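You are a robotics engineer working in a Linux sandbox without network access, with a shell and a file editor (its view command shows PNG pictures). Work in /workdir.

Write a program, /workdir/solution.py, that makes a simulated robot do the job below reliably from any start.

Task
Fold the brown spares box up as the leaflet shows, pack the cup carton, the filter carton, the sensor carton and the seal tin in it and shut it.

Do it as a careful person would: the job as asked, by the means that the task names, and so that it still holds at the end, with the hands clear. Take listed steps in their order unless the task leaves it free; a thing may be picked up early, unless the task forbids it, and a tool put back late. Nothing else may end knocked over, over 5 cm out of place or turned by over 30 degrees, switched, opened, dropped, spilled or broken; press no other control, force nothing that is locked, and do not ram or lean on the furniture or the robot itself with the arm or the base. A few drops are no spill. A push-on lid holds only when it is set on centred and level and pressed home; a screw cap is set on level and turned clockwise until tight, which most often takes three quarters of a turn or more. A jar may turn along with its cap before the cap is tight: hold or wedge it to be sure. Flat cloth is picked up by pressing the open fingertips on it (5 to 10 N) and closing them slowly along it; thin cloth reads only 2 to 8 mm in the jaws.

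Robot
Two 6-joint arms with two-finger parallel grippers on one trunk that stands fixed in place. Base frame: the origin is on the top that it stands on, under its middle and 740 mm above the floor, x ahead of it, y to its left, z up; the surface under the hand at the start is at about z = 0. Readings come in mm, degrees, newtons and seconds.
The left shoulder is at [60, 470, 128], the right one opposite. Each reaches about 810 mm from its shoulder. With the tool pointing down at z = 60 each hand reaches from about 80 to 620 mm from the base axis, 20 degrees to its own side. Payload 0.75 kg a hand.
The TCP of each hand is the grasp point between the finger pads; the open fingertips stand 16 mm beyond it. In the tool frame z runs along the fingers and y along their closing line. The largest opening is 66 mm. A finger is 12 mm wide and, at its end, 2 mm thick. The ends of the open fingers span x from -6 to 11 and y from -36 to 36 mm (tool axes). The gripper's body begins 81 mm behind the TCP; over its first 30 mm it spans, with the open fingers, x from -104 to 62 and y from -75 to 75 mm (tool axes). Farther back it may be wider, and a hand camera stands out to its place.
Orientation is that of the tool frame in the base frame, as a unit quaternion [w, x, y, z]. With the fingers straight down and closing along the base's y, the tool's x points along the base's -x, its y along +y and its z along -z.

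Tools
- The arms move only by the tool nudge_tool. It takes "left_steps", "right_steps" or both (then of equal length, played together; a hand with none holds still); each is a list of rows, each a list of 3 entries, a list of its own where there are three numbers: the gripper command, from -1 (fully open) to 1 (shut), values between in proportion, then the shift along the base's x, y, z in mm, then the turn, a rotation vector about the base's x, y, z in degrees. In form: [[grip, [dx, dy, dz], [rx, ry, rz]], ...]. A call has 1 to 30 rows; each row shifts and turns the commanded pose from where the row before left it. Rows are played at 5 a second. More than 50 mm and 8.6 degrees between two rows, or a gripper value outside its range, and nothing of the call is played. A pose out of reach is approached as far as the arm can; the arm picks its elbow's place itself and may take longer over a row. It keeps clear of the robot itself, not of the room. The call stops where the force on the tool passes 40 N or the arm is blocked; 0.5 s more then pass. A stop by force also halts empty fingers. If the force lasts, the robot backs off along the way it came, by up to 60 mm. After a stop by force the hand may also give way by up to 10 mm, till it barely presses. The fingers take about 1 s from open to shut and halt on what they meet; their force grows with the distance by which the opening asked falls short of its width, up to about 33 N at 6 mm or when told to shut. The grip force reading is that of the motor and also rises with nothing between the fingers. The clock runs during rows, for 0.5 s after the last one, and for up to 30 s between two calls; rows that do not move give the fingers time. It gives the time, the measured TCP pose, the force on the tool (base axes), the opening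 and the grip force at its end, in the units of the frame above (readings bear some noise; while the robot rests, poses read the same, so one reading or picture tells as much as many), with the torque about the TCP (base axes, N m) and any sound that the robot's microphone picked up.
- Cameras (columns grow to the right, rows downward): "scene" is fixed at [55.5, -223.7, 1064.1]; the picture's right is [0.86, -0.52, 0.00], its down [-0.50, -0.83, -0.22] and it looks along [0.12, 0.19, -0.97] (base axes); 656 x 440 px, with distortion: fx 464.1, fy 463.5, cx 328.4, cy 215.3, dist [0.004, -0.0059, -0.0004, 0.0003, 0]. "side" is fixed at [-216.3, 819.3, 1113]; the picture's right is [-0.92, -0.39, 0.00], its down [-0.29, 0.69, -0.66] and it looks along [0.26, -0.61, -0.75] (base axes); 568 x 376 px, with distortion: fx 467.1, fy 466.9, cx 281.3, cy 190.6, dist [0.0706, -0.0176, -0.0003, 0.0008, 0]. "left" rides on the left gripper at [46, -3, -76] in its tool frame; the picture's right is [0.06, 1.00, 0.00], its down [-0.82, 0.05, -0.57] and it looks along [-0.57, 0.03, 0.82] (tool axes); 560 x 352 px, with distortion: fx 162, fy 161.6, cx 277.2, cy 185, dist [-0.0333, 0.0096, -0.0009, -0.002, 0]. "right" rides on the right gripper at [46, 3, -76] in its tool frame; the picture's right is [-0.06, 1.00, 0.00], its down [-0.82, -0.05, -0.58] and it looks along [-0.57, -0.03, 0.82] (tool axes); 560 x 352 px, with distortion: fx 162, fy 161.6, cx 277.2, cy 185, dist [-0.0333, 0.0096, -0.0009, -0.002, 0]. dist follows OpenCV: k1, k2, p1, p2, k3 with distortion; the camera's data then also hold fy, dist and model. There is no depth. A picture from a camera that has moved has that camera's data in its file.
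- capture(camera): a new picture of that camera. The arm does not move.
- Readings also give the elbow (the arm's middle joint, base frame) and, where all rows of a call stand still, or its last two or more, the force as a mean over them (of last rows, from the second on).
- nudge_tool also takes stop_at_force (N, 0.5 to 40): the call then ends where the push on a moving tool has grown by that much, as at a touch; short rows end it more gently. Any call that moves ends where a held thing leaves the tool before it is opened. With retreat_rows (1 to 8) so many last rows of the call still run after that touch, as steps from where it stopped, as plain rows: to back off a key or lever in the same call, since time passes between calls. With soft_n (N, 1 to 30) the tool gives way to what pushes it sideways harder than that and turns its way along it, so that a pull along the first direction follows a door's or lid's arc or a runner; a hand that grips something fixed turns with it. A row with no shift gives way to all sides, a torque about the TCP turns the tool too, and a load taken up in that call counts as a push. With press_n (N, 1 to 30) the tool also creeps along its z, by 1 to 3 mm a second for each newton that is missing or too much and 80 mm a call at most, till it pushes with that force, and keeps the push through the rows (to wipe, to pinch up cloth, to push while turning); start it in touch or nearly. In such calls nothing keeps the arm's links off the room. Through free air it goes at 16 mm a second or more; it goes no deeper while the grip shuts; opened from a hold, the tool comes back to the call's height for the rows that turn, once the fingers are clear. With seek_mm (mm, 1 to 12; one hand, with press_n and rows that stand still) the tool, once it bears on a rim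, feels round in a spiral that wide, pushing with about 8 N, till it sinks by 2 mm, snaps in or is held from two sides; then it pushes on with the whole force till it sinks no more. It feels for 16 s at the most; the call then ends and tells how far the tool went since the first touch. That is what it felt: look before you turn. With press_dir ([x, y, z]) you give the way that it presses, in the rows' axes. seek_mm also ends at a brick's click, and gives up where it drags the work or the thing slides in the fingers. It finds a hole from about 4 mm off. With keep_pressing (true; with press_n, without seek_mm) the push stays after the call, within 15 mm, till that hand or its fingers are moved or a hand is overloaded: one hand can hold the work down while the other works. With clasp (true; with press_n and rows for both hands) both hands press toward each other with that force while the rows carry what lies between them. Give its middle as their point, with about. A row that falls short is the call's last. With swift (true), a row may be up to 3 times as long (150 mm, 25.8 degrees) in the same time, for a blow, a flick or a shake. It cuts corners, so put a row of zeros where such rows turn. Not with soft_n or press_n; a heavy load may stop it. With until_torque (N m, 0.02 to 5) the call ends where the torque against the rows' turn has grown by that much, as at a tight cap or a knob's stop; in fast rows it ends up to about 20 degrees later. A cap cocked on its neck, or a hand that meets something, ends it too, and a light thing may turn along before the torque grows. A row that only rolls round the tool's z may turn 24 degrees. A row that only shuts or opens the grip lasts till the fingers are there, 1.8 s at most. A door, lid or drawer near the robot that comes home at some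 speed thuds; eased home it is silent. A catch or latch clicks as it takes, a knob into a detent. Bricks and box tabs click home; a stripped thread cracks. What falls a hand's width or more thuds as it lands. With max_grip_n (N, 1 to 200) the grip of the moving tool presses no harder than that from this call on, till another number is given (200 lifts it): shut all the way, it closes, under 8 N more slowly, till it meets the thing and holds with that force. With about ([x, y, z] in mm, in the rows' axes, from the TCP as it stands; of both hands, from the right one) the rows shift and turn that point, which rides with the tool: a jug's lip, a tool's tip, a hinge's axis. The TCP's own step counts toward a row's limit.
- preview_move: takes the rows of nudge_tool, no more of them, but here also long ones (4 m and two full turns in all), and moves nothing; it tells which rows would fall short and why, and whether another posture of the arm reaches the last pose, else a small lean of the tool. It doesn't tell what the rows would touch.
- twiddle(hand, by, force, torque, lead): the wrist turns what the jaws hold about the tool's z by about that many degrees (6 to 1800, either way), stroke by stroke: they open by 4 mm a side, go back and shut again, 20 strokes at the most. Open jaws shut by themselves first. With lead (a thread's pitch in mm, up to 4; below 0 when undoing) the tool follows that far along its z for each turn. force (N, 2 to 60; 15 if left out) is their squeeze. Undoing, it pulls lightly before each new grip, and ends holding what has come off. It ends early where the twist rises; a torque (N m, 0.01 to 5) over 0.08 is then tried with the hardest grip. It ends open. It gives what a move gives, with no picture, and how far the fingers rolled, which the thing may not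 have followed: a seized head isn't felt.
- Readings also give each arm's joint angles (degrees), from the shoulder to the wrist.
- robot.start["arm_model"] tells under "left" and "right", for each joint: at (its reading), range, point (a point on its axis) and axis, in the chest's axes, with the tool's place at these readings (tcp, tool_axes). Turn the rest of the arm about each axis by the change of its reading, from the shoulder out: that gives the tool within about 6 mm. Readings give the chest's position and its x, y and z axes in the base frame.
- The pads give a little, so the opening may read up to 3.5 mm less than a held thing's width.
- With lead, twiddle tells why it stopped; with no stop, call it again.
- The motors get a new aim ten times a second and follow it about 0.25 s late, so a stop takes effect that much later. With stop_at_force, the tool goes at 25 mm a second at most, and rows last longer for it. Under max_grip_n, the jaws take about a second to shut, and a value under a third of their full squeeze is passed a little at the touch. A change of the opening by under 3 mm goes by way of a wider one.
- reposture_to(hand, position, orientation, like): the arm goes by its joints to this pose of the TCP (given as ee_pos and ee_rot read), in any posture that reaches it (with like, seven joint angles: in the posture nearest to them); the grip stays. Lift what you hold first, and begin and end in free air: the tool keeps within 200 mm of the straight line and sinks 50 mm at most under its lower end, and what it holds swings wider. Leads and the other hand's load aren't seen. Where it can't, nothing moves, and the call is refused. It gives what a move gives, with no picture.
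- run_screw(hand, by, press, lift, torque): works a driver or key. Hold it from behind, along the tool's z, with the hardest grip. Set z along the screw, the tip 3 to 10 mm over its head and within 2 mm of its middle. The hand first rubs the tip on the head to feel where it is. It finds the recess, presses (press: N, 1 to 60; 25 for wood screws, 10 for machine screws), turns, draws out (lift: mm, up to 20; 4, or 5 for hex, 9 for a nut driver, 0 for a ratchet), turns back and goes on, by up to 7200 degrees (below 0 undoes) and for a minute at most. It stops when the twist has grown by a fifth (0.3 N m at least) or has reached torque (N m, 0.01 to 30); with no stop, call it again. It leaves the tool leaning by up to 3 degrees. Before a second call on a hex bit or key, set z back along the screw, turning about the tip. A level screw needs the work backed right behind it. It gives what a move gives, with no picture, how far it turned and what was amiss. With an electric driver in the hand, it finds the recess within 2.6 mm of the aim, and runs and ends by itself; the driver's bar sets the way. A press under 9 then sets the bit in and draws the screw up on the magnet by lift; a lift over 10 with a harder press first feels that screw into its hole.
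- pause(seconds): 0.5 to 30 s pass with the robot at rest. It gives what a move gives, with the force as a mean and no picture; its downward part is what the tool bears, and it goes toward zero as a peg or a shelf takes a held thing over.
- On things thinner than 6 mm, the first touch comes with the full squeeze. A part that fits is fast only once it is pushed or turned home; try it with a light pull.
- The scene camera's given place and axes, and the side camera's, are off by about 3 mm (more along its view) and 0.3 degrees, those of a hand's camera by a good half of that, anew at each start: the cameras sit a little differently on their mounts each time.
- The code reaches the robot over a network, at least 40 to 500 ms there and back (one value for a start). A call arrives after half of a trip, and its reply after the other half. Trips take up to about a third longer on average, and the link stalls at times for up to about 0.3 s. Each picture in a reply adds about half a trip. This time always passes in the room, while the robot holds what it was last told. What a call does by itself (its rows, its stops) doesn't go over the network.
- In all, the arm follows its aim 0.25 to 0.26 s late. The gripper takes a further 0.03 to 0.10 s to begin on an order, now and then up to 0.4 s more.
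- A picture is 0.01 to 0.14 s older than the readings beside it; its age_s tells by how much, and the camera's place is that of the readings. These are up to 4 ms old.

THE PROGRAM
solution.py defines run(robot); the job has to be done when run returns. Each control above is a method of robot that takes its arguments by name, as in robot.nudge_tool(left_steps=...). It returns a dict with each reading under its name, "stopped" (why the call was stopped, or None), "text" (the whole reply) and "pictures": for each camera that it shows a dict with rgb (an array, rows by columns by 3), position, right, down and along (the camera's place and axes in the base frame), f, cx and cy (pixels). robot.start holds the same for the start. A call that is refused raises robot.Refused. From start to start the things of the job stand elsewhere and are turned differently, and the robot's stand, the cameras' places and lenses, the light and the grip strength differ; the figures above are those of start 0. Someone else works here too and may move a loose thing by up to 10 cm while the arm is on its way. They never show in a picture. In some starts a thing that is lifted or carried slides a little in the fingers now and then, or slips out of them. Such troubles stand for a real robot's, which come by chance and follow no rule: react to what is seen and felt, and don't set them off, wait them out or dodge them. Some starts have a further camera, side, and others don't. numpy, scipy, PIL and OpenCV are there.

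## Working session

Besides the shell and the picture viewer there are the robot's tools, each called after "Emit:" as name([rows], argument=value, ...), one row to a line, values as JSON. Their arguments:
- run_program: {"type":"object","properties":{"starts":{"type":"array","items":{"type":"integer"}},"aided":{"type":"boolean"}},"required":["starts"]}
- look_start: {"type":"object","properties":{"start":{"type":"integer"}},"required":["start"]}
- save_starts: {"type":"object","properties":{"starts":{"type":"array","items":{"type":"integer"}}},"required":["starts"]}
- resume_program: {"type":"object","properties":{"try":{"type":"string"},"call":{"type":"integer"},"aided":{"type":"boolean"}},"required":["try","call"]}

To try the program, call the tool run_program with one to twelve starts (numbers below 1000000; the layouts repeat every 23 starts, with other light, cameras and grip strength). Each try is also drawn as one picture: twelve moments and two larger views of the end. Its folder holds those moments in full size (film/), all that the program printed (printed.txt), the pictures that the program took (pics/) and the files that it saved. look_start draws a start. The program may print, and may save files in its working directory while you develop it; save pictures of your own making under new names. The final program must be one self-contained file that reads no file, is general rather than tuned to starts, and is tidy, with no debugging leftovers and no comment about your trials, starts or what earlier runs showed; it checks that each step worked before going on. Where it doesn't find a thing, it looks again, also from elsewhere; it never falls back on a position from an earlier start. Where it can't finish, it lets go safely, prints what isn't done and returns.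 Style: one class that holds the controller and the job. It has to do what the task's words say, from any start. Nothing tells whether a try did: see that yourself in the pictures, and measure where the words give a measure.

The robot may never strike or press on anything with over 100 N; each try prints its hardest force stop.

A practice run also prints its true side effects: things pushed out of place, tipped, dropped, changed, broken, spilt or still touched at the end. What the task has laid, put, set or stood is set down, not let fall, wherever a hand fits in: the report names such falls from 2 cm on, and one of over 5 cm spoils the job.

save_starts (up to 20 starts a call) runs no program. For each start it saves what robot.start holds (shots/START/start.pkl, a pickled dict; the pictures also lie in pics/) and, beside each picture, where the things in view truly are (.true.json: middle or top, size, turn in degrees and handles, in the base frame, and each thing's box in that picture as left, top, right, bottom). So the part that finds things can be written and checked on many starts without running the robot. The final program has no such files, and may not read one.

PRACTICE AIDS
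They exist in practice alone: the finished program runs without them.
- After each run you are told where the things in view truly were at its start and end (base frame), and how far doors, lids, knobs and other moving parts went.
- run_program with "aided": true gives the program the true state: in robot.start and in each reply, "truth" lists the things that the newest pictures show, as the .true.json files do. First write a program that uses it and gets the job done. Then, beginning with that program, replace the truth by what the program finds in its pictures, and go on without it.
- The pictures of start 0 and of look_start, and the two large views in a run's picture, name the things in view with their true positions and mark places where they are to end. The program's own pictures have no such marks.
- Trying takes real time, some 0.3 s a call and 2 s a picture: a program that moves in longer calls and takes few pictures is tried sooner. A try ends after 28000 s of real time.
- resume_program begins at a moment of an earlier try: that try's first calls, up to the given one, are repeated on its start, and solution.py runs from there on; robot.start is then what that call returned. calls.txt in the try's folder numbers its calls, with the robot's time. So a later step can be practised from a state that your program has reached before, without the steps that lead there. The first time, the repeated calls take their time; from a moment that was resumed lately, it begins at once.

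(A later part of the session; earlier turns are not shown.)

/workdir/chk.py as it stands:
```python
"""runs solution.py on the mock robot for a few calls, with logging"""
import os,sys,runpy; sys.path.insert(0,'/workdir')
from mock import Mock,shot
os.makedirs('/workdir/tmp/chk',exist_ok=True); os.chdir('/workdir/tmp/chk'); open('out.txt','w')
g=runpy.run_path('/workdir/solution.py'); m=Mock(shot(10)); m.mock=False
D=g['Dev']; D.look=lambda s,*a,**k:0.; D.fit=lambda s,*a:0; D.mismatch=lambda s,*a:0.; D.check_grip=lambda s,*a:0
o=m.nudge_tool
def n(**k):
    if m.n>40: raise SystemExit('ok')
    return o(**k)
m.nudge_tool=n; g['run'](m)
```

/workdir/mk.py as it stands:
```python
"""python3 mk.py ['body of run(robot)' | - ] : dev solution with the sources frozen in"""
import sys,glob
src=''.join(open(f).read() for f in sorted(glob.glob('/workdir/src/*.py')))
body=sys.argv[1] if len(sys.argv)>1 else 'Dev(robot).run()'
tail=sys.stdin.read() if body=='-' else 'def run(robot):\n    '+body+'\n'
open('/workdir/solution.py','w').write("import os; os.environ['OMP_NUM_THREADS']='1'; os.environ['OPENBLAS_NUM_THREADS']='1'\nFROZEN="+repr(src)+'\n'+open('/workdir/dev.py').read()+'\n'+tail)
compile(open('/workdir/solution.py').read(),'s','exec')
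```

```bash
cd /workdir && ls && ls runs | tail -5 && wc -l src/*.py && (time python3 mock.py 4) 2>&1 | tail -8
```

```text
__pycache__
build.py
chk.py
dev.py
ed.py
events.py
exp1.py
hdr.py
kin.py
mk.py
mock.py
mockall.sh
pics
res.sh
runs
shots
show.py
solution.py
src
start0
tmp
tools.py
054_start152
054_start153
055_start6
056_start6
057_start20
   154 src/a_head.py
   238 src/b_arm.py
   312 src/c_see.py
   109 src/c_zfind.py
   207 src/d_room.py
   142 src/d_zseat.py
   240 src/e_fold.py
   188 src/f_lid.py
   195 src/g_job.py
  1785 total
4 calls 349 time 918 cpu 51

real	0m51.447s
user	0m51.096s
sys	0m0.146s
```

```bash
cd /workdir && cat src/a_head.py src/g_job.py src/c_zfind.py
```

```text
"""Folds the brown spares box as its leaflet shows, packs the four spares in it and shuts it.

Everything is worked out in a frame in which the lid of the flat blank points to the left arm;
where it points to the right arm, readings, pictures and commands are mirrored.
Box frame: origin under the middle of the floor, x across the box, y toward the lid, z up.
"""
import re
from collections import namedtuple
from contextlib import suppress
from itertools import product

import cv2
import numpy as np
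from scipy.ndimage import map_coordinates
from scipy.spatial.distance import cdist
from scipy.spatial.transform import Rotation

HANDS = ("left", "right")
OTHER = {"left": "right", "right": "left"}
SIGN = {"left": -1, "right": 1}
MIRROR = np.diag([1.0, -1.0, 1.0])
FLANGE = np.array([[0.0, 0.0, 1.0], [0.0, 1.0, 0.0], [-1.0, 0.0, 0.0]])
LIMITS = np.radians([[-170, 170], [-50, 66], [24, 174], [-170, 170], [14, 122], [-170, 170]])
ENDS = np.radians([[-173, 173], [-100, 68.5], [5, 176.5], [-173, 173], [-100, 124.5], [-173, 173]])
UPRIGHT = np.radians([0.0, 0.0, 90.0, 0.0, 80.0, 0.0])
REST = np.radians([52.0, -6.0, 84.0, 0.0, 95.0, 0.0])
OPENING = 66.0
TIP = np.array([3.4, 0.0, 16.0])
STIFFNESS = np.array([115.0, 360.0, 290.0, 60.0, 140.0, 30.0])
LAG = np.array([[0.2, -0.05, 0.2, 0.2, 0.2, 0.25], [-0.2, -0.75, -0.95, -0.2, -0.4, -0.1]])

# Balls (x, y, z, radius) in the tool frame that enclose a finger, from its inner face, and the rest of the hand.
FINGER = np.array([[3, 2, 11, 5], [2, 4, 0, 9], [0, 9, -20, 14], [0, 15, -42, 21], [0, 16, -64, 23]], float)
PALM = np.array([[x, y, -92, 22] for x in (-22, 17) for y in (-57, -20, 20, 57)]
                + [[50, 0, -84, 16], [-60, 0, -118, 30], [-95, 0, -124, 32]]
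                + [[0, 0, z, 40] for z in (-130, -165, -200)], float)
CARD = 3.0
TABLE = np.array([175.0, 184.0, 168.0])
SPARES = {"cup carton": (56.0, 38.0, 22.0), "filter carton": (54.0, 34.0, 20.0),
          "sensor carton": (52.0, 32.0, 20.0), "seal tin": (42.0, 42.0, 19.0)}
BERTHS = {"cup carton": (38.0, 29.0), "filter carton": (-37.0, 30.0), "sensor carton": (38.0, -21.0), "seal tin": (-39.0, -21.0)}
TRAY = 4.0
TRIES = 5
LEANS = [(closing, across) for across in (0, 8, 16) for closing in (-1, 1)]

# stage of the work: (best pose of the box, the yaws that it may have)
SEATS = {"flat": ((205.0, 95.0, 0.0), range(-4, 11, 2)), "lid": ((195.0, 0.0, 3.0), range(1, 6))}

# name: (parent, first end of the crease, second end, the rest of the outline), all on the flat blank.
# Going from the first end to the second, the panel lies to the left, so a positive turn lifts it.
PANELS = {
    "floor": (None, (-96.5, -71.5), (96.5, -71.5), [(96.5, 71.5), (-96.5, 71.5)]),
    "front": ("floor", (97.0, -71.5), (-97.0, -71.5), [(-97.0, -120.0), (97.0, -120.0)]),
    "rim": ("front", (93.5, -120.0), (-93.5, -120.0), [(-93.2, -126.7), (93.2, -126.7)]),
    "inner": ("rim", (93.2, -126.7), (-93.2, -126.7), [(-90.5, -172.0), (90.5, -172.0)]),
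    "back": ("floor", (-96.0, 71.5), (96.0, 71.5), [(96.0, 119.5), (-96.0, 119.5)]),
    "lid": ("back", (-92.0, 119.5), (92.0, 119.5), [(92.0, 252.8), (-92.0, 252.8)]),
    "flap": ("lid", (-87.0, 252.8), (87.0, 252.8), [(75.0, 292.5), (-75.0, 292.5)]),
    "side+": ("floor", (96.5, 68.5), (96.5, -68.5), [(144.7, -68.5), (144.7, 68.5)]),
    "front ear+": ("side+", (142.3, -68.5), (100.0, -68.5), [(100.0, -128.3), (132.5, -128.3), (142.3, -107.0)]),
    "back ear+": ("side+", (100.0, 68.5), (142.3, 68.5), [(142.3, 103.0), (133.5, 123.5), (100.0, 123.5)]),
    "wing+": ("lid", (92.0, 244.5), (92.0, 125.5),
              [(101.0, 128.5), (112.0, 139.0), (123.0, 153.0), (132.5, 168.0), (132.5, 229.5)]),
}
PANELS.update({
    name[:-1] + "-": (parent.replace("+", "-"), (-b[0], b[1]), (-a[0], a[1]), [(-x, y) for x, y in rest[::-1]])
    for name, (parent, a, b, rest) in PANELS.items() if name.endswith("+")})
CREASES = [name for name in PANELS if name != "floor"]

# Layout of the estimated state. An arm: joint offsets, shift and turn of its foot, sag of three
# joints, shift and turn of its camera. A fixed camera: shift and turn. The box: x, y, yaw. (mm, degrees)
SPREAD = {
    "left": [1.0, 1.0, 1.0, 3.0, 2.0, 2.0, 3.0, 3.0, 1.5, 0.4, 0.4, 0.2, 0.3, 0.4, 0.2, 2.0, 1.6, 2.2, 0.2, 0.2, 0.2],
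    "scene": [3.0, 3.0, 5.0, 0.35, 0.35, 0.35],
    "box": [100.0, 100.0, 30.0],
}
SPREAD.update(right=SPREAD["left"], side=SPREAD["scene"], **{name: [0.3] for name in CREASES})
WANDER = [0.3] * 6 + [1.0] * 3 + [0.0] * 12
SLOT = {}
for _name, _spread in SPREAD.items():
    _first = sum(len(v) for v in SLOT.values())
    SLOT[_name] = np.arange(_first, _first + len(_spread))


def turn(vector):
    """Rotation matrix of a rotation vector in degrees."""
    return cv2.Rodrigues(np.radians(np.asarray(vector, float)))[0]


def turn_of(matrix):
    """Rotation vector in degrees of a rotation matrix."""
    return Rotation.from_matrix(matrix).as_rotvec(degrees=True)


def about(axis, angle):
    """Rotation matrix about the x, y or z axis (0, 1, 2) by an angle in radians."""
    c, s = np.cos(angle), np.sin(angle)
    if axis == 0:
        return np.array([[1, 0, 0], [0, c, -s], [0, s, c]])
    if axis == 1:
        return np.array([[c, 0, s], [0, 1, 0], [-s, 0, c]])
    return np.array([[c, -s, 0], [s, c, 0], [0, 0, 1]])


def unit(vector):
    vector = np.asarray(vector, float)
    return vector / (np.linalg.norm(vector, axis=-1, keepdims=True) + 1e-12)


def aim(along, closing):
    """Tool orientation with the fingers along one direction and their closing line nearest another."""
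    z = unit(along)
    y = unit(closing - np.dot(closing, z) * z)
    return np.array([np.cross(y, z), y, z]).T


def lean(across, along, closing):
    """Orientation of a tool that points down, its body leaning toward +x and +y by these angles."""
    return aim([-np.tan(np.radians(across)), -np.tan(np.radians(along)), -1.0], np.asarray(closing, float))


Stop = namedtuple("Stop", "point rotation finger opening push", defaults=[(0.0, 0.0, 0.0)])
Spare = namedtuple("Spare", "middle yaw size")


class Trouble(Exception):
    """A step that cannot be carried out."""


class BoxJob:
    """The controller of both arms, the estimate of where everything is, and the job itself."""

    def __init__(self, robot):
        self.robot = robot
        self.mirrored = False
        spread = np.concatenate([SPREAD[name] for name in SLOT])
        self.state = np.zeros(len(spread))
        self.cover = np.diag(spread ** 2)
        self.joints, self.width, self.force = {}, {}, {}
        self.order, self.goal = {}, {}
        self.grip = {hand: OPENING for hand in HANDS}
        self.way = {hand: np.zeros(6) for hand in HANDS}
        self.lead = {hand: np.zeros(6) for hand in HANDS}
        self.lag = {hand: LAG.copy() for hand in HANDS}
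        self.pushing = {hand: np.zeros(3) for hand in HANDS}
        self.clicks = 0
        self.holding, self.way_down = {}, {}
        self.tries = 0
        self.colours = {}
        self.leaflet = None
        self.spares, self.packed = {}, set()
        self.fixed = [name for name in ("scene", "side") if name in robot.start["pictures"]]
        self.edges = self.edge_points()
        self.read(robot.start)

    # ------------------------------------------------------------------ packing

    def spot_spare(self, name):
        """Finds a spare afresh. Gives whether the right hand's camera saw it where it was expected, so that no search was needed."""
        expected = self.spares.pop(name, None)
        if expected and self.find_spare(name, self.capture("right"), expected.middle, 45.0, 0.4):
            return True
        self.park()
        views = [self.capture(camera) for camera in self.fixed]
        self.survey(views)
        for spot, roll in product([(0.0, -230.0), (0.0, -40.0)], (0, 90, -90)):
            stop = Stop(np.array([*spot, 170.0]), self.homeward("right", spot, 10, 0, roll), 0, OPENING)
            if name not in self.spares and self.swept("right", [stop])[1] > 15.0:
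                self.travel("right", self.posture("right", stop), OPENING)
                views.append(self.capture("right"))
                self.survey(views[-1:], [name])
        for least in (0.55, 0.42):
            self.survey(views, {name} - set(self.spares), least)
        if name not in self.spares:
            raise Trouble(f"the {name} is not to be seen")
        return False

    def packing_plan(self, name, side, start, end, tilt, roll):
        """Picks a spare up across its length or width (side 0, 1) with the jaws at one yaw and sets it in its berth at another.
        One that stands on edge is rolled over on the way. A second try grips high, above the rim of the tray."""
        size, source, inside = self.spares[name].size, self.lies(name).mean(0), self.in_box(name)
        deep = size[2] / 2 if roll else 10.5 if self.tries in (1, 2) and not inside else 6.0 + 0.04 * abs(tilt)
        ahead = np.sign(tilt) * np.interp(abs(tilt), [0.0, 38.0, 42.0], [0.0, 3.0, -7.0]) * (not roll)
        hang = deep * np.cos(np.radians(roll)) + size[1] / 2 * abs(np.sin(np.radians(roll)))

        def at(share, height, play=-24.0, back=0.0):
            yaw, leaning = turn([0, 0, start + share * (end - start)]), tilt + share * roll
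            rotation = yaw @ turn([0, leaning, 0]) @ turn([180, 0, 0])
            point = np.array([*(source + share * (BERTHS[name] - source)), height])
            point -= (ahead + 0.27 * share * roll) * yaw[:, 0] + back * rotation[:, 2]
            if share == 0.5:
                point[0] = max(point[0], -10.0)
            return Stop(point, rotation, 0, min(size[side] + play, OPENING))

        low, high, play = TRAY + deep, 70.0 + deep, 14.0 if inside else 20.0
        return [at(0, low, OPENING, 66.0), at(0, low, play, 24.0), at(0, low, play), at(0, low),
                at(0, np.interp(source[1], [-220.0, -150.0], [high - 32.0, high])), at(0.5, high), at(1, high),
                at(1, CARD + hang - 1.0), at(1, CARD + hang - 0.5, 6.0), at(1, high, 6.0)]

    def grips(self, name):
        """The ways, as packing_plan takes them, in which a spare can be taken and set down clear of the walls and the other spares."""
        size, yaw = self.spares[name].size, (self.spares[name].yaw - self.state[SLOT["box"]][2] + 90.0) % 180.0 - 90.0
        flat = size == SPARES[name]
        if size[0] == size[1]:
            yaws = [(1, start, end) for end in (-90, 90, -270, 270, 0, -180, 180) for start in range(-180, 180, 45)]
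        else:
            yaws = [(side, yaw + start + 90 - 90 * side, end + 90 * (size[side] == SPARES[name][0]))
                    for side in ((0,) if not flat else (0, 1) if self.tries == 2 else (1, 0))
                    for start in (0, -180) for end in (0, -180, 180, -360)]
        grips = [(side, start, end + skew, tilt, roll) for skew, tilt in [(0, 0), *product((0, -12, 12), (15, -15, 28, -28, 38, -38, 42, -42))]
                 for side, start, end in yaws for roll in ((0,) if flat else (48, -48)) if abs(end - start) <= 250 and abs(tilt + roll) < 50]

        def room(grip):
            stops = self.packing_plan(name, *grip)
            swept = self.swept("right", stops[2:3])[0] + self.swept("right", stops[8:9])[0]
            tips = [stops[2].point + stops[2].rotation @ [0.0, finger * stops[2].opening / 2, 0.0] for finger in (-1, 1)]
            gaps = [-cv2.pointPolygonTest(np.float32(self.lies(other)), tuple(tip[:2]), True) - 8.0
                    for other in self.spares if other != name for tip in tips]
            return min(gaps + [self.off_shapes(balls, [{}]) + slack for balls, slack in zip(swept, (1.0, 7.0))]) if len(swept) == 2 else -np.inf

        rooms = list(map(room, grips))
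        return [grip for grip, room in zip(grips, rooms) if room > min(max(rooms) - 4.0, 0.0)]

    def in_box(self, name):
        return bool((np.abs(self.lies(name).mean(0)) < [96.0, 71.0]).all())

    def stowed(self, name):
        """Whether a spare lies in the box clear of the lid, the wings, the flap and the berths of those that are still to come."""
        low, high = self.lies(name).min(0), self.lies(name).max(0)
        gaps = [(np.maximum(low - BERTHS[other], BERTHS[other] - high) - np.array(SPARES[other][:2]) / 2).max() - 4.0
                for other in SPARES if other != name and other not in self.packed]
        lying = self.spares[name].size[2] < (45.0 if self.tries > 2 else 25.0)
        return lying and min(*gaps, *(low + [79.0, 54.0]), *([79.0, 61.0] - high)) > -1.5 * self.tries

    def pack(self, name):
        """Takes a spare from where it lies and sets it down in its berth in the box."""
        self.withdraw("left", 20.0)
        if name not in self.spares:
            self.spot_spare(name)
        for _ in range(5):
            if self.tries > 1 and self.stowed(name):
                self.packed.add(name)
                return
            grip = self.choose("right", {grip: self.packing_plan(name, *grip) for grip in self.grips(name)}, (), ())[0]
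            self.let_go("right")
            self.travel("right", self.posture("right", self.packing_plan(name, *grip)[0], True), OPENING)
            before, expected = self.spares[name], self.spot_spare(name)
            now = self.spares[name]
            if expected and now.size == before.size and np.linalg.norm(now.middle - before.middle) < 15.0:
                break
        else:
            raise Trouble(f"the {name} is not where it was seen")
        self.carry(name, (grip[0], grip[1] + (now.yaw - before.yaw + 90.0) % 180.0 - 90.0, *grip[2:]))
        self.spot_spare(name)
        if not self.stowed(name):
            raise Trouble(f"the {name} does not lie in its place")
        self.packed.add(name)

    def carry(self, name, grip):
        """Takes a spare with a grip, from above it, and sets it down in its berth."""
        stops = self.packing_plan(name, *grip)
        self.move("right", stops[1:2], 12.0, True)
        self.move("right", stops[2:3], 6.0, True)
        self.move("right", stops[3:4] * 5, max_grip_n=22)
        width = self.spares.pop(name).size[grip[0]]
        self.check_grip("right", name, width)
        self.way_down["right"] = stops[5:2:-1]
        self.move("right", stops[4:7], 14.0, again=0)
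        self.check_grip("right", name, width)
        self.way_down["right"] = stops[6:8]
        if self.look("right") > 20.0:
            self.move("right", stops[6:7], 14.0, again=0)
        self.move("right", [stops[7]._replace(point=stops[7].point + [0.0, 0.0, 26.0])], 10.0, again=0)
        self.move("right", stops[7:8], 4.0, again=0)
        self.way_down.clear()
        self.move("right", stops[8:9] * 3, max_grip_n=200)
        self.move("right", stops[9:], 12.0, True)
        self.move("right", [stops[9]._replace(opening=OPENING)])
        origin, yaw = self.box_pose()
        self.spares[name] = Spare((origin + yaw @ [*BERTHS[name], 0.0])[:2], self.state[SLOT["box"]][2], SPARES[name])

    # ------------------------------------------------------------------ the job

    def back_off(self):
        """Sets down what is lifted, opens both hands and takes them clear of the box."""
        for hand in HANDS:
            with suppress(Trouble, self.robot.Refused):
                self.set_down(hand)
        for hand in HANDS:
            with suppress(Trouble, self.robot.Refused):
                self.let_go(hand)
                balls = self.balls(hand, self.joints[hand], self.width[hand])
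                if self.gripping(hand) or min(self.off_card(balls, self.frames()), balls[0][:, 2].min()) < 25.0:
                    self.release(hand, min(self.width[hand] + 16.0, OPENING) if self.clicks else OPENING)
                self.reposture(hand, self.at_ease(hand))
        self.park()

    def attempt(self, stage, step, arguments, creases):
        """Carries out a step. Where it goes wrong, backs off, looks at everything afresh and tries again."""
        for self.tries in range(TRIES):
            try:
                if self.tries:
                    self.back_off()
                    self.loosen(box=[10.0, 10.0, 4.0])
                    self.look(doubtful=creases)
                    self.survey([self.capture(name) for name in self.fixed])
                if stage:
                    self.bring_box(self.seat(stage), 10.0 if self.tries else 17.0)
                return step(*arguments)
            except (Trouble, self.robot.Refused) as trouble:
                self.log("TROUBLE", trouble)
                if self.tries == TRIES - 1:
                    raise Trouble(str(trouble)) from trouble

    def steps(self):
        """The job in its order: what is to be done, where the box has to be, the method, and the creases that it bends."""
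        for hand in HANDS:
            yield "calibrate a hand", None, self.calibrate, (hand,), []
        for sign in "+-":
            yield "fold a side up", "flat", self.fold_side, (sign,), ["side" + sign]
        for end, sign in product(("back", "front"), "+-"):
            yield f"fold a {end} ear in", "flat", self.fold_ear, (end, sign), [f"{end} ear{sign}"]
        yield "fold and lock the front wall", "flat", self.fold_front, (), ["front", "rim", "inner"]
        yield "raise the back wall", "lid", self.raise_back, (), ["back", "lid", "flap"]
        yield "square the back wall", "lid", self.square_back, (), ["back", "lid"]
        for sign in "-+":
            yield "fold a wing in", None, self.fold_wing, (sign,), ["back", "lid", "wing" + sign]
        yield "fold the flap", "lid", self.fold_flap, (), ["back", "lid", "flap"]
        for name in SPARES:
            yield f"pack the {name}", "lid", self.pack, (name,), []
        yield "shut the lid", "lid", self.shut, (), ["back", "lid", "flap"]

    def run(self):
        undone = list(self.steps())
        try:
            self.begin()
            while undone:
                self.attempt(*undone[0][1:])
                undone.pop(0)
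        except (Trouble, self.robot.Refused) as trouble:
            print(f"Stopped, because {trouble}. Not done: {'; '.join(step[0] for step in undone)}.")
        try:
            self.back_off()
        except (Trouble, self.robot.Refused) as trouble:
            print(f"The hands could not be taken clear: {trouble}.")


def run(robot):
    BoxJob(robot).run()

    # ------------------------------------------------------------------ finding things

    def locate(self, views, evidence, solids, near, reach, yaws, grain, allowed=None):
        """Where on the table, within reach of a point, solids cover most evidence: (share of a full match, x, y, yaw).

        Solids are (weight, corners) and are painted one over the other as the cameras would see them."""
        def shadows(eye, yaw):
            for weight, corners in solids:
                points = corners @ about(2, np.radians(yaw)).T + [*near, 0.0]
                yield weight, eye[:2] + (points - eye)[:, :2] * eye[2] / np.maximum(eye[2] - points[:, 2:], 0.3 * eye[2]) - near

        scores, full = 0.0, 0.0
        for view, image in zip(views, evidence):
            camera = self.camera(view)
            half = int(max(np.abs(shadow).max() for yaw in yaws for _, shadow in shadows(camera[0], yaw)) / grain) + 2
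            axis = grain * np.arange(-half - int(reach / grain), half + int(reach / grain) + 1)
            ground = np.stack(np.meshgrid(near[0] + axis, near[1] + axis, [0.0]), -1)[:, :, 0]
            plan = self.sample(image, self.project(view, camera, ground), 0.0).astype(np.float32)
            stamps = np.zeros((len(yaws), 2 * half + 1, 2 * half + 1), np.float32)
            for stamp, yaw in zip(stamps, yaws):
                for weight, shadow in shadows(camera[0], yaw):
                    cv2.fillConvexPoly(stamp, cv2.convexHull(np.int32(16 * (shadow / grain + half))), weight, shift=4)
            scores = scores + np.array([cv2.matchTemplate(plan, stamp, cv2.TM_CCORR) for stamp in stamps])
            full = full + np.abs(stamps).sum((1, 2))[:, None, None]
        places = ground[half:-half, half:-half, :2]
        scores = np.where(allowed(places) if allowed else True, scores / np.sqrt(full * full.max()), -1.0)
        turned, row, column = np.unravel_index(scores.argmax(), scores.shape)
        return (float(scores.max()), *places[row, column], yaws[turned])

    def find_box(self, views, near=(180.0, 0.0, 0.0), reach=260.0, swing=180):
        """Looks for the box, in the shape that it is thought to have, around a pose or else all over the table."""
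        panels = [shift + np.array([[*corner, z] for corner in self.outline(name) for z in (0.0, CARD)]) @ rotation.T
                  for name, (shift, rotation) in self.frames(local=True).items()]
        ring = np.array([[-14.0, -14.0, 0.0], [14.0, -14.0, 0.0], [14.0, 14.0, 0.0], [-14.0, 14.0, 0.0]])
        solids = [(-1.0, (panel[:, None] + ring).reshape(-1, 3)) for panel in panels] + [(1.0, panel) for panel in panels]
        evidence = [view["card"] for view in views]
        _, x, y, yaw = self.locate(views, evidence, solids, np.array(near[:2]), reach, near[2] + np.arange(-swing, swing, 5), 5.0)
        share, *pose = self.locate(views, evidence, solids, np.array([x, y]), 30.0, yaw + np.arange(-6, 7), 2.0)
        return share, np.array(pose)

    def find_leaflet(self, view):
        """Finds the foot of the leaflet, a white board with brown figures that faces the blank and leans back by 30 degrees."""
        def board(half, low, high):
            return np.array([[x, y, 0.0] for x in (-half, half) for y in (low, high)]) @ turn([60, 0, 0]).T

        front = np.array([[x, y, 0.0] for x in (-235.0, 235.0) for y in (-25.0, 0.0)])
        solids = [(-1.0, np.vstack([front, board(235.0, 0.0, 150.0)])), (1.0, board(210.0, 0.0, 150.0)), (0.3, board(190.0, 20.0, 150.0))]
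        figures = cv2.erode(np.uint8(view["card"] > 0), np.ones((5, 5)))
        near_figure = np.clip(2.0 - cv2.distanceTransform(1 - figures, cv2.DIST_L2, 3) / (0.07 * view["focus"][0]), 0.0, 1.0)
        white = np.minimum(np.maximum((view["red"] + 0.01) / 0.02, -1.0), near_figure)
        evidence = [(view["light"] > 110.0) * np.where(view["brown"] > 0.14, -0.3, white)]
        blank, yaws = self.state[SLOT["box"]][:2], np.arange(-180, 180, 5)
        _, x, y, yaw = self.locate([view], evidence, solids, blank, 360.0, yaws, 6.0,
                                   lambda places: np.array([unit(places - blank) @ turn([0, 0, yaw])[:2, 1] > 0.6 for yaw in yaws]))
        share, x, y, yaw = self.locate([view], evidence, solids, np.array([x, y]), 50.0, yaw + np.arange(-6, 7), 2.5)
        self.log("leaflet", round(share, 2), x, y, yaw)
        if share > 0.15:
            self.leaflet = (np.array([x, y, 0.0]), turn([0, 0, yaw]) @ turn([60, 0, 0]))

    @staticmethod
    def colour_of(name, view):
        """For each pixel how much it looks like a spare, from -1 to 1. Glare makes any of them pale."""
        light, red, green = view["light"], view["red"], view["green"]
        tests = {"cup carton": [(-red - green - np.interp(light, [90.0, 150.0], [0.45, 0.1])) / 0.06, (light - 25.0) / 10.0],
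                 "seal tin": [(-red - 0.16) / 0.06, (green + 0.05) / 0.05, (light - 25.0) / 10.0],
                 "sensor carton": [(green - 1.5 * red - 0.05) / 0.04, (green - np.interp(light, [130.0, 200.0], [0.35, 0.14])) / 0.06, (red + 0.03) / 0.03],
                 "filter carton": [(light - 100.0) / 25.0, (red + 0.07) / 0.02, (red - green + 0.085) / 0.03, (0.09 - green) / 0.04]}
        unlike_table = np.max([(light - 205.0) / 10.0, (0.03 - green) / 0.02, (red + 0.005) / 0.015], 0)
        pale = np.min([(light - 115.0) / 20.0, (0.12 - red - 0.3 * green) / 0.03, unlike_table], 0)
        return np.maximum(np.clip(np.min(tests[name], 0), -1.0, 1.0), np.clip(pale, -1.0, 0.3))

    @staticmethod
    def footprint(size, margin=0.0):
        """Outline about its own middle of a spare with this length, width and height."""
        half = np.array(size[:2]) / 2 + margin
        if size[0] == size[1]:
            return half * [[np.cos(angle), np.sin(angle)] for angle in np.radians(range(0, 360, 20))]
        return half * [[-1, -1], [1, -1], [1, 1], [-1, 1]]

    def lies(self, name):
        """Outline of a spare where it was last seen, in the box frame."""
        (origin, yaw), spare = self.box_pose(), self.spares[name]
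        return (self.footprint(spare.size) @ turn([0, 0, spare.yaw])[:2, :2].T + spare.middle - origin[:2]) @ yaw[:2, :2]

    def find_spare(self, name, view, near, reach, least):
        """Looks for a spare near a point, apart from the others and the leaflet. Notes it if it has this share of a full match.
        After a mishap it may stand on edge, but since a half hidden one looks like that, such a match has to be close."""
        def allowed(places):
            gaps = [np.linalg.norm(places - spare.middle, axis=2) for other, spare in self.spares.items() if other != name]
            gaps.append(self.off_leaflet(places.reshape(-1, 2) @ np.eye(2, 3)).reshape(places.shape[:2]))
            return np.min(gaps, 0) > 25.0

        def match(size):
            solids = [(weight, np.array([[*corner, TRAY + z] for corner in self.footprint(size, margin) for z in (bottom, size[2])]))
                      for weight, margin, bottom in ((-1.0, 8.0, 0.0), (0.2, 0.0, 0.0), (1.0, 0.0, size[2]))]
            coarse, fine = (np.zeros(1), np.zeros(1)) if size[0] == size[1] else (np.arange(0, 180, 15), np.arange(-12, 13, 2))
            _, x, y, yaw = self.locate([view], evidence, solids, near, reach, coarse, 3.0, allowed)
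            for _ in range(2):
                share, x, y, yaw = self.locate([view], evidence, solids, np.array([x, y]), 14.0, yaw + fine, 1.0, allowed)
            self.log("  look for", name, view["name"], round(share, 2), round(x), round(y), size)
            return share if size == SPARES[name] else 2.0 * share - 0.85, Spare(np.array([x, y]), yaw, size)

        evidence, (length, width, height) = [self.colour_of(name, view)], SPARES[name]
        sizes = [SPARES[name]] + [(length, height, width), (width, height, length)] * bool(self.tries)
        share, spare = max(map(match, sizes), key=lambda entry: entry[0])
        if share > least:
            self.spares[name] = spare
        return share > least
```

```bash
cd /workdir && python3 mk.py && python3 chk.py && cp -r src tmp/src_058
```

```text
ok
```

Emit:
run_program(starts=[161,162,163,164,165,166,167,168,169,170,171,172], aided=true)

```text
start 161: the program ran to its end; ended at 1131 s after 513 calls; force stops 0; side effects: none; picture: runs/058_start161/film.png
truly, at the start (base frame, mm): brown spares box middle [159.0, 139.0, 2.0], turned 18.0 degrees; cup carton middle [87.0, -313.0, 15.0], turned 79.0 degrees; brown spares box inside top [158.0, 140.0, 3.0], turned 18.0 degrees; filter carton middle [108.0, -228.0, 14.0], turned 70.0 degrees; sensor carton middle [169.0, -335.0, 14.0], turned 72.0 degrees; seal tin middle [192.0, -251.0, 14.0], turned 75.0 degrees; brown spares box right lid wing middle [207.0, 352.0, 2.0], turned to 0.0 degrees (shut 90.0, open 0.0); brown spares box right back ear middle [245.0, 266.0, 2.0], turned to 0.0 degrees (shut 90.0, open 0.0); spares tray middle [139.0, -282.0, 6.0], turned 75.0 degrees; brown spares box right side middle [274.0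, 175.0, 2.0], turned to 0.0 degrees (shut 90.0, open 0.0); brown spares box lid flap middle [77.0, 398.0, 2.0], turned to 0.0 degrees (shut 90.0, open 0.0); brown spares box lid middle [103.0, 316.0, 2.0], turned to 0.0 degrees (shut 90.0, open 0.0); brown spares box back wall middle [130.0, 230.0, 2.0], turned to -0.0 degrees (shut 90.0, open 0.0); leaflet middle [486.0, 77.0, 133.0], turned -90.0 degrees; brown spares box right front ear middle [303.0, 82.0, 2.0], turned to -0.0 degrees (shut 90.0, open 0.0)
truly, at the end (base frame, mm): brown spares box middle [194.0, -2.0, 2.0], turned 5.0 degrees; brown spares box inside top [194.0, 0.0, 3.0], turned 5.0 degrees; leaflet middle [486.0, 77.0, 133.0], turned -90.0 degrees; spares tray middle [140.0, -283.0, 6.0], turned 75.0 degrees; brown spares box right back ear middle [257.0, 73.0, 25.0], turned to 89.5 degrees (shut 90.0, open 0.0); brown spares box wall top middle [201.0, -70.0, 50.0], turned to 84.8 degrees (shut 90.0, open 0.0); brown spares box front wall middle [201.0, -73.0, 26.0], turned to 89.4 degrees (shut 90.0, open 0.0); brown spares box back wall middle [187.0, 71.0, 26.0], turned to 87.6 degrees (shut 90.0, open 0.0); brown spares box inner wall middle [200.0, -66.0, 27.0], turned to 94.3 degrees (shut 90.0, open 0.0); brown spares box lid flap middle [200.0, -62.0, 24.0], turned to 84.7 degrees (shut 90.0, open 0.0); brown spares box right lid wing middle [284.0, 12.0, 28.0], turned to 95.1 degrees (shut 90.0, open 0.0)
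truly, parts that move: brown spares box right lid wing turns from 90 (shut) to 0 (open) degrees: 0 at the start, -0.6 to 164.1 on the way, 95.1 at the end; brown spares box right back ear turns from 90 (shut) to 0 (open) degrees: 0 at the start, -15.6 to 138.9 on the way, 89.5 at the end; brown spares box right side turns from 90 (shut) to 0 (open) degrees: 0 at the start, 0 to 141.7 on the way, 90.8 at the end; brown spares box lid flap turns from 90 (shut) to 0 (open) degrees: 0 at the start, -20.8 to 119.8 on the way, 84.7 at the end; brown spares box lid turns from 90 (shut) to 0 (open) degrees: 0 at the start, -0.2 to 95 on the way, 95 at the end; brown spares box back wall turns from 90 (shut) to 0 (open) degrees: -0 at the start, -1.2 to 90.5 on the way, 87.6 at the end; brown spares box right front ear turns from 90 (shut) to 0 (open) degrees: -0 at the start, -15.6 to 137.6 on the way, 89.6 at the end; brown spares box left back ear turns from 90 (shut) to 0 (open) degrees: 0 at the start, -22.3 to 138.7 on the way, 89.4 at the end

start 162: the program ran to its end; ended at 1136 s after 565 calls; force stops 0; side effects: none; picture: runs/058_start162/film.png
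truly, at the start (base frame, mm): brown spares box middle [163.0, 87.0, 2.0], turned 0.0 degrees; cup carton middle [127.0, -287.0, 15.0], turned -174.0 degrees; brown spares box inside top [163.0, 88.0, 3.0], turned 0.0 degrees; filter carton middle [40.0, -291.0, 14.0], turned 177.0 degrees; sensor carton middle [124.0, -202.0, 14.0], turned 179.0 degrees; seal tin middle [37.0, -204.0, 14.0], turned -178.0 degrees; brown spares box right lid wing middle [273.0, 276.0, 2.0], turned to 0.0 degrees (shut 90.0, open 0.0); brown spares box lid flap middle [163.0, 359.0, 2.0], turned to 0.0 degrees (shut 90.0, open 0.0); brown spares box lid middle [163.0, 273.0, 2.0], turned to 0.0 degrees (shut 90.0, open 0.0); brown spares box right back ear middle [283.0, 182.0, 2.0], turned to 0.0 degrees (shut 90.0, open 0.0); spares tray middle [82.0, -245.0, 6.0], turned -178.0 degrees; leaflet middle [471.0, 80.0, 133.0], turned -73.0 degrees; brown spares box back wall middle [163.0, 182.0, 2.0], turned to -0.0 degrees (shut 90.0, open 0.0); brown spares box left lid wing middle [53.0, 276.0, 2.0], turned to 0.0 degrees (shut 90.0, open 0.0); brown spares box right side middle [284.0, 87.0, 2.0], turned to 0.0 degrees (shut 90.0, open 0.0)
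truly, at the end (base frame, mm): brown spares box middle [190.0, -2.0, 2.0], turned 5.0 degrees; brown spares box inside top [190.0, 0.0, 3.0], turned 5.0 degrees; leaflet middle [472.0, 79.0, 133.0], turned -74.0 degrees; brown spares box right back ear middle [253.0, 72.0, 25.0], turned to 89.5 degrees (shut 90.0, open 0.0); brown spares box wall top middle [196.0, -70.0, 50.0], turned to 80.9 degrees (shut 90.0, open 0.0); spares tray middle [87.0, -246.0, 6.0], turned -178.0 degrees; brown spares box back wall middle [184.0, 70.0, 26.0], turned to 87.5 degrees (shut 90.0, open 0.0); brown spares box front wall middle [197.0, -73.0, 26.0], turned to 89.5 degrees (shut 90.0, open 0.0); brown spares box inner wall middle [196.0, -66.0, 27.0], turned to 98.1 degrees (shut 90.0, open 0.0); brown spares box right lid wing middle [279.0, 11.0, 29.0], turned to 98.7 degrees (shut 90.0, open 0.0); brown spares box lid flap middle [196.0, -62.0, 25.0], turned to 85.1 degrees (shut 90.0, open 0.0); brown spares box right side middle [286.0, 6.0, 26.0], turned to 90.8 degrees (shut 90.0, open 0.0)
truly, parts that move: brown spares box right lid wing turns from 90 (shut) to 0 (open) degrees: 0 at the start, 0 to 167.7 on the way, 98.7 at the end; brown spares box lid flap turns from 90 (shut) to 0 (open) degrees: 0 at the start, -19 to 121.1 on the way, 85.1 at the end; brown spares box lid turns from 90 (shut) to 0 (open) degrees: 0 at the start, -0.2 to 95.2 on the way, 94.6 at the end; brown spares box right back ear turns from 90 (shut) to 0 (open) degrees: 0 at the start, -15 to 137.8 on the way, 89.5 at the end; brown spares box back wall turns from 90 (shut) to 0 (open) degrees: -0 at the start, -1.1 to 90.5 on the way, 87.5 at the end; brown spares box left lid wing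 turns from 90 (shut) to 0 (open) degrees: 0 at the start, -0.3 to 170.5 on the way, 100.4 at the end; brown spares box right side turns from 90 (shut) to 0 (open) degrees: 0 at the start, -0.1 to 141.7 on the way, 90.8 at the end; brown spares box left back ear turns from 90 (shut) to 0 (open) degrees: 0 at the start, -16.4 to 138 on the way, 89.4 at the end

start 163: the program ran to its end; ended at 1113 s after 538 calls; force stops 0; side effects: none; picture: runs/058_start163/film.png
truly, at the start (base frame, mm): brown spares box middle [179.0, -135.0, 2.0], turned -145.0 degrees; cup carton middle [260.0, 365.0, 15.0], turned -74.0 degrees; brown spares box inside top [180.0, -136.0, 3.0], turned -145.0 degrees; filter carton middle [280.0, 280.0, 14.0], turned -83.0 degrees; sensor carton middle [177.0, 347.0, 14.0], turned -81.0 degrees; seal tin middle [194.0, 261.0, 14.0], turned -78.0 degrees; brown spares box lid flap middle [337.0, -357.0, 2.0], turned to 0.0 degrees (shut 90.0, open 0.0); brown spares box lid middle [287.0, -286.0, 2.0], turned to -0.0 degrees (shut 90.0, open 0.0); brown spares box right lid wing middle [199.0, -353.0, 2.0], turned to 0.0 degrees (shut 90.0, open 0.0); brown spares box left lid wing middle [379.0, -225.0, 2.0], turned to 0.0 degrees (shut 90.0, open 0.0); spares tray middle [227.0, 314.0, 6.0], turned -78.0 degrees; brown spares box back wall middle [235.0, -213.0, 2.0], turned to -0.0 degrees (shut 90.0, open 0.0); brown spares box right back ear middle [136.0, -282.0, 2.0], turned to 0.0 degrees (shut 90.0, open 0.0); brown spares box left back ear middle [333.0, -142.0, 2.0], turned to 0.0 degrees (shut 90.0, open 0.0)
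truly, at the end (base frame, mm): brown spares box middle [198.0, 10.0, 2.0], turned 177.0 degrees; brown spares box inside top [198.0, 9.0, 3.0], turned 177.0 degrees; spares tray middle [227.0, 314.0, 6.0], turned -78.0 degrees; brown spares box wall top middle [202.0, 79.0, 50.0], turned to 84.7 degrees (shut 90.0, open 0.0); brown spares box front wall middle [202.0, 82.0, 26.0], turned to 89.4 degrees (shut 90.0, open 0.0); brown spares box inner wall middle [202.0, 75.0, 27.0], turned to 94.4 degrees (shut 90.0, open 0.0); brown spares box lid flap middle [202.0, 71.0, 28.0], turned to 86.4 degrees (shut 90.0, open 0.0); brown spares box back wall middle [194.0, -62.0, 26.0], turned to 87.4 degrees (shut 90.0, open 0.0)
truly, parts that move: brown spares box lid flap turns from 90 (shut) to 0 (open) degrees: 0 at the start, -20.8 to 125.5 on the way, 86.4 at the end; brown spares box lid turns from 90 (shut) to 0 (open) degrees: -0 at the start, -0.2 to 93.5 on the way, 93.3 at the end; brown spares box right lid wing turns from 90 (shut) to 0 (open) degrees: 0 at the start, -0.2 to 165.5 on the way, 96.6 at the end; brown spares box left lid wing turns from 90 (shut) to 0 (open) degrees: 0 at the start, 0 to 165.6 on the way, 96.5 at the end; brown spares box back wall turns from 90 (shut) to 0 (open) degrees: -0 at the start, -1.2 to 90.5 on the way, 87.4 at the end; brown spares box right back ear turns from 90 (shut) to 0 (open) degrees: 0 at the start, -21.8 to 138.5 on the way, 89.3 at the end; brown spares box left back ear turns from 90 (shut) to 0 (open) degrees: 0 at the start, -14.6 to 138.6 on the way, 89.4 at the end; brown spares box left side turns from 90 (shut) to 0 (open) degrees: 0 at the start, -0.1 to 141.4 on the way, 89.6 at the end

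start 164: the program ran to its end; ended at 1142 s after 507 calls; force stops 0; side effects: none; picture: runs/058_start164/film.png
truly, at the start (base frame, mm): brown spares box middle [184.0, 133.0, 2.0], turned 27.0 degrees; cup carton middle [120.0, -290.0, 15.0], turned 148.0 degrees; brown spares box inside top [183.0, 135.0, 3.0], turned 27.0 degrees; filter carton middle [49.0, -239.0, 14.0], turned 139.0 degrees; sensor carton middle [170.0, -221.0, 14.0], turned 141.0 degrees; seal tin middle [101.0, -169.0, 14.0], turned 144.0 degrees; brown spares box inner wall middle [252.0, 0.0, 2.0], turned to 0.0 degrees (shut 90.0, open 0.0); brown spares box wall top middle [240.0, 24.0, 2.0], turned to -0.0 degrees (shut 90.0, open 0.0); brown spares box front wall middle [228.0, 48.0, 2.0], turned to -0.0 degrees (shut 90.0, open 0.0); brown spares box right front ear middle [336.0, 101.0, 2.0], turned to -0.0 degrees (shut 90.0, open 0.0); leaflet middle [486.0, 111.0, 133.0], turned -78.0 degrees; brown spares box left front ear middle [121.0, -8.0, 2.0], turned to -0.0 degrees (shut 90.0, open 0.0); brown spares box right side middle [292.0, 188.0, 2.0], turned to 0.0 degrees (shut 90.0, open 0.0); brown spares box left side middle [77.0, 79.0, 2.0], turned to 0.0 degrees (shut 90.0, open 0.0); brown spares box back wall middle [141.0, 219.0, 2.0], turned to -0.0 degrees (shut 90.0, open 0.0); brown spares box right back ear middle [249.0, 273.0, 2.0], turned to 0.0 degrees (shut 90.0, open 0.0)
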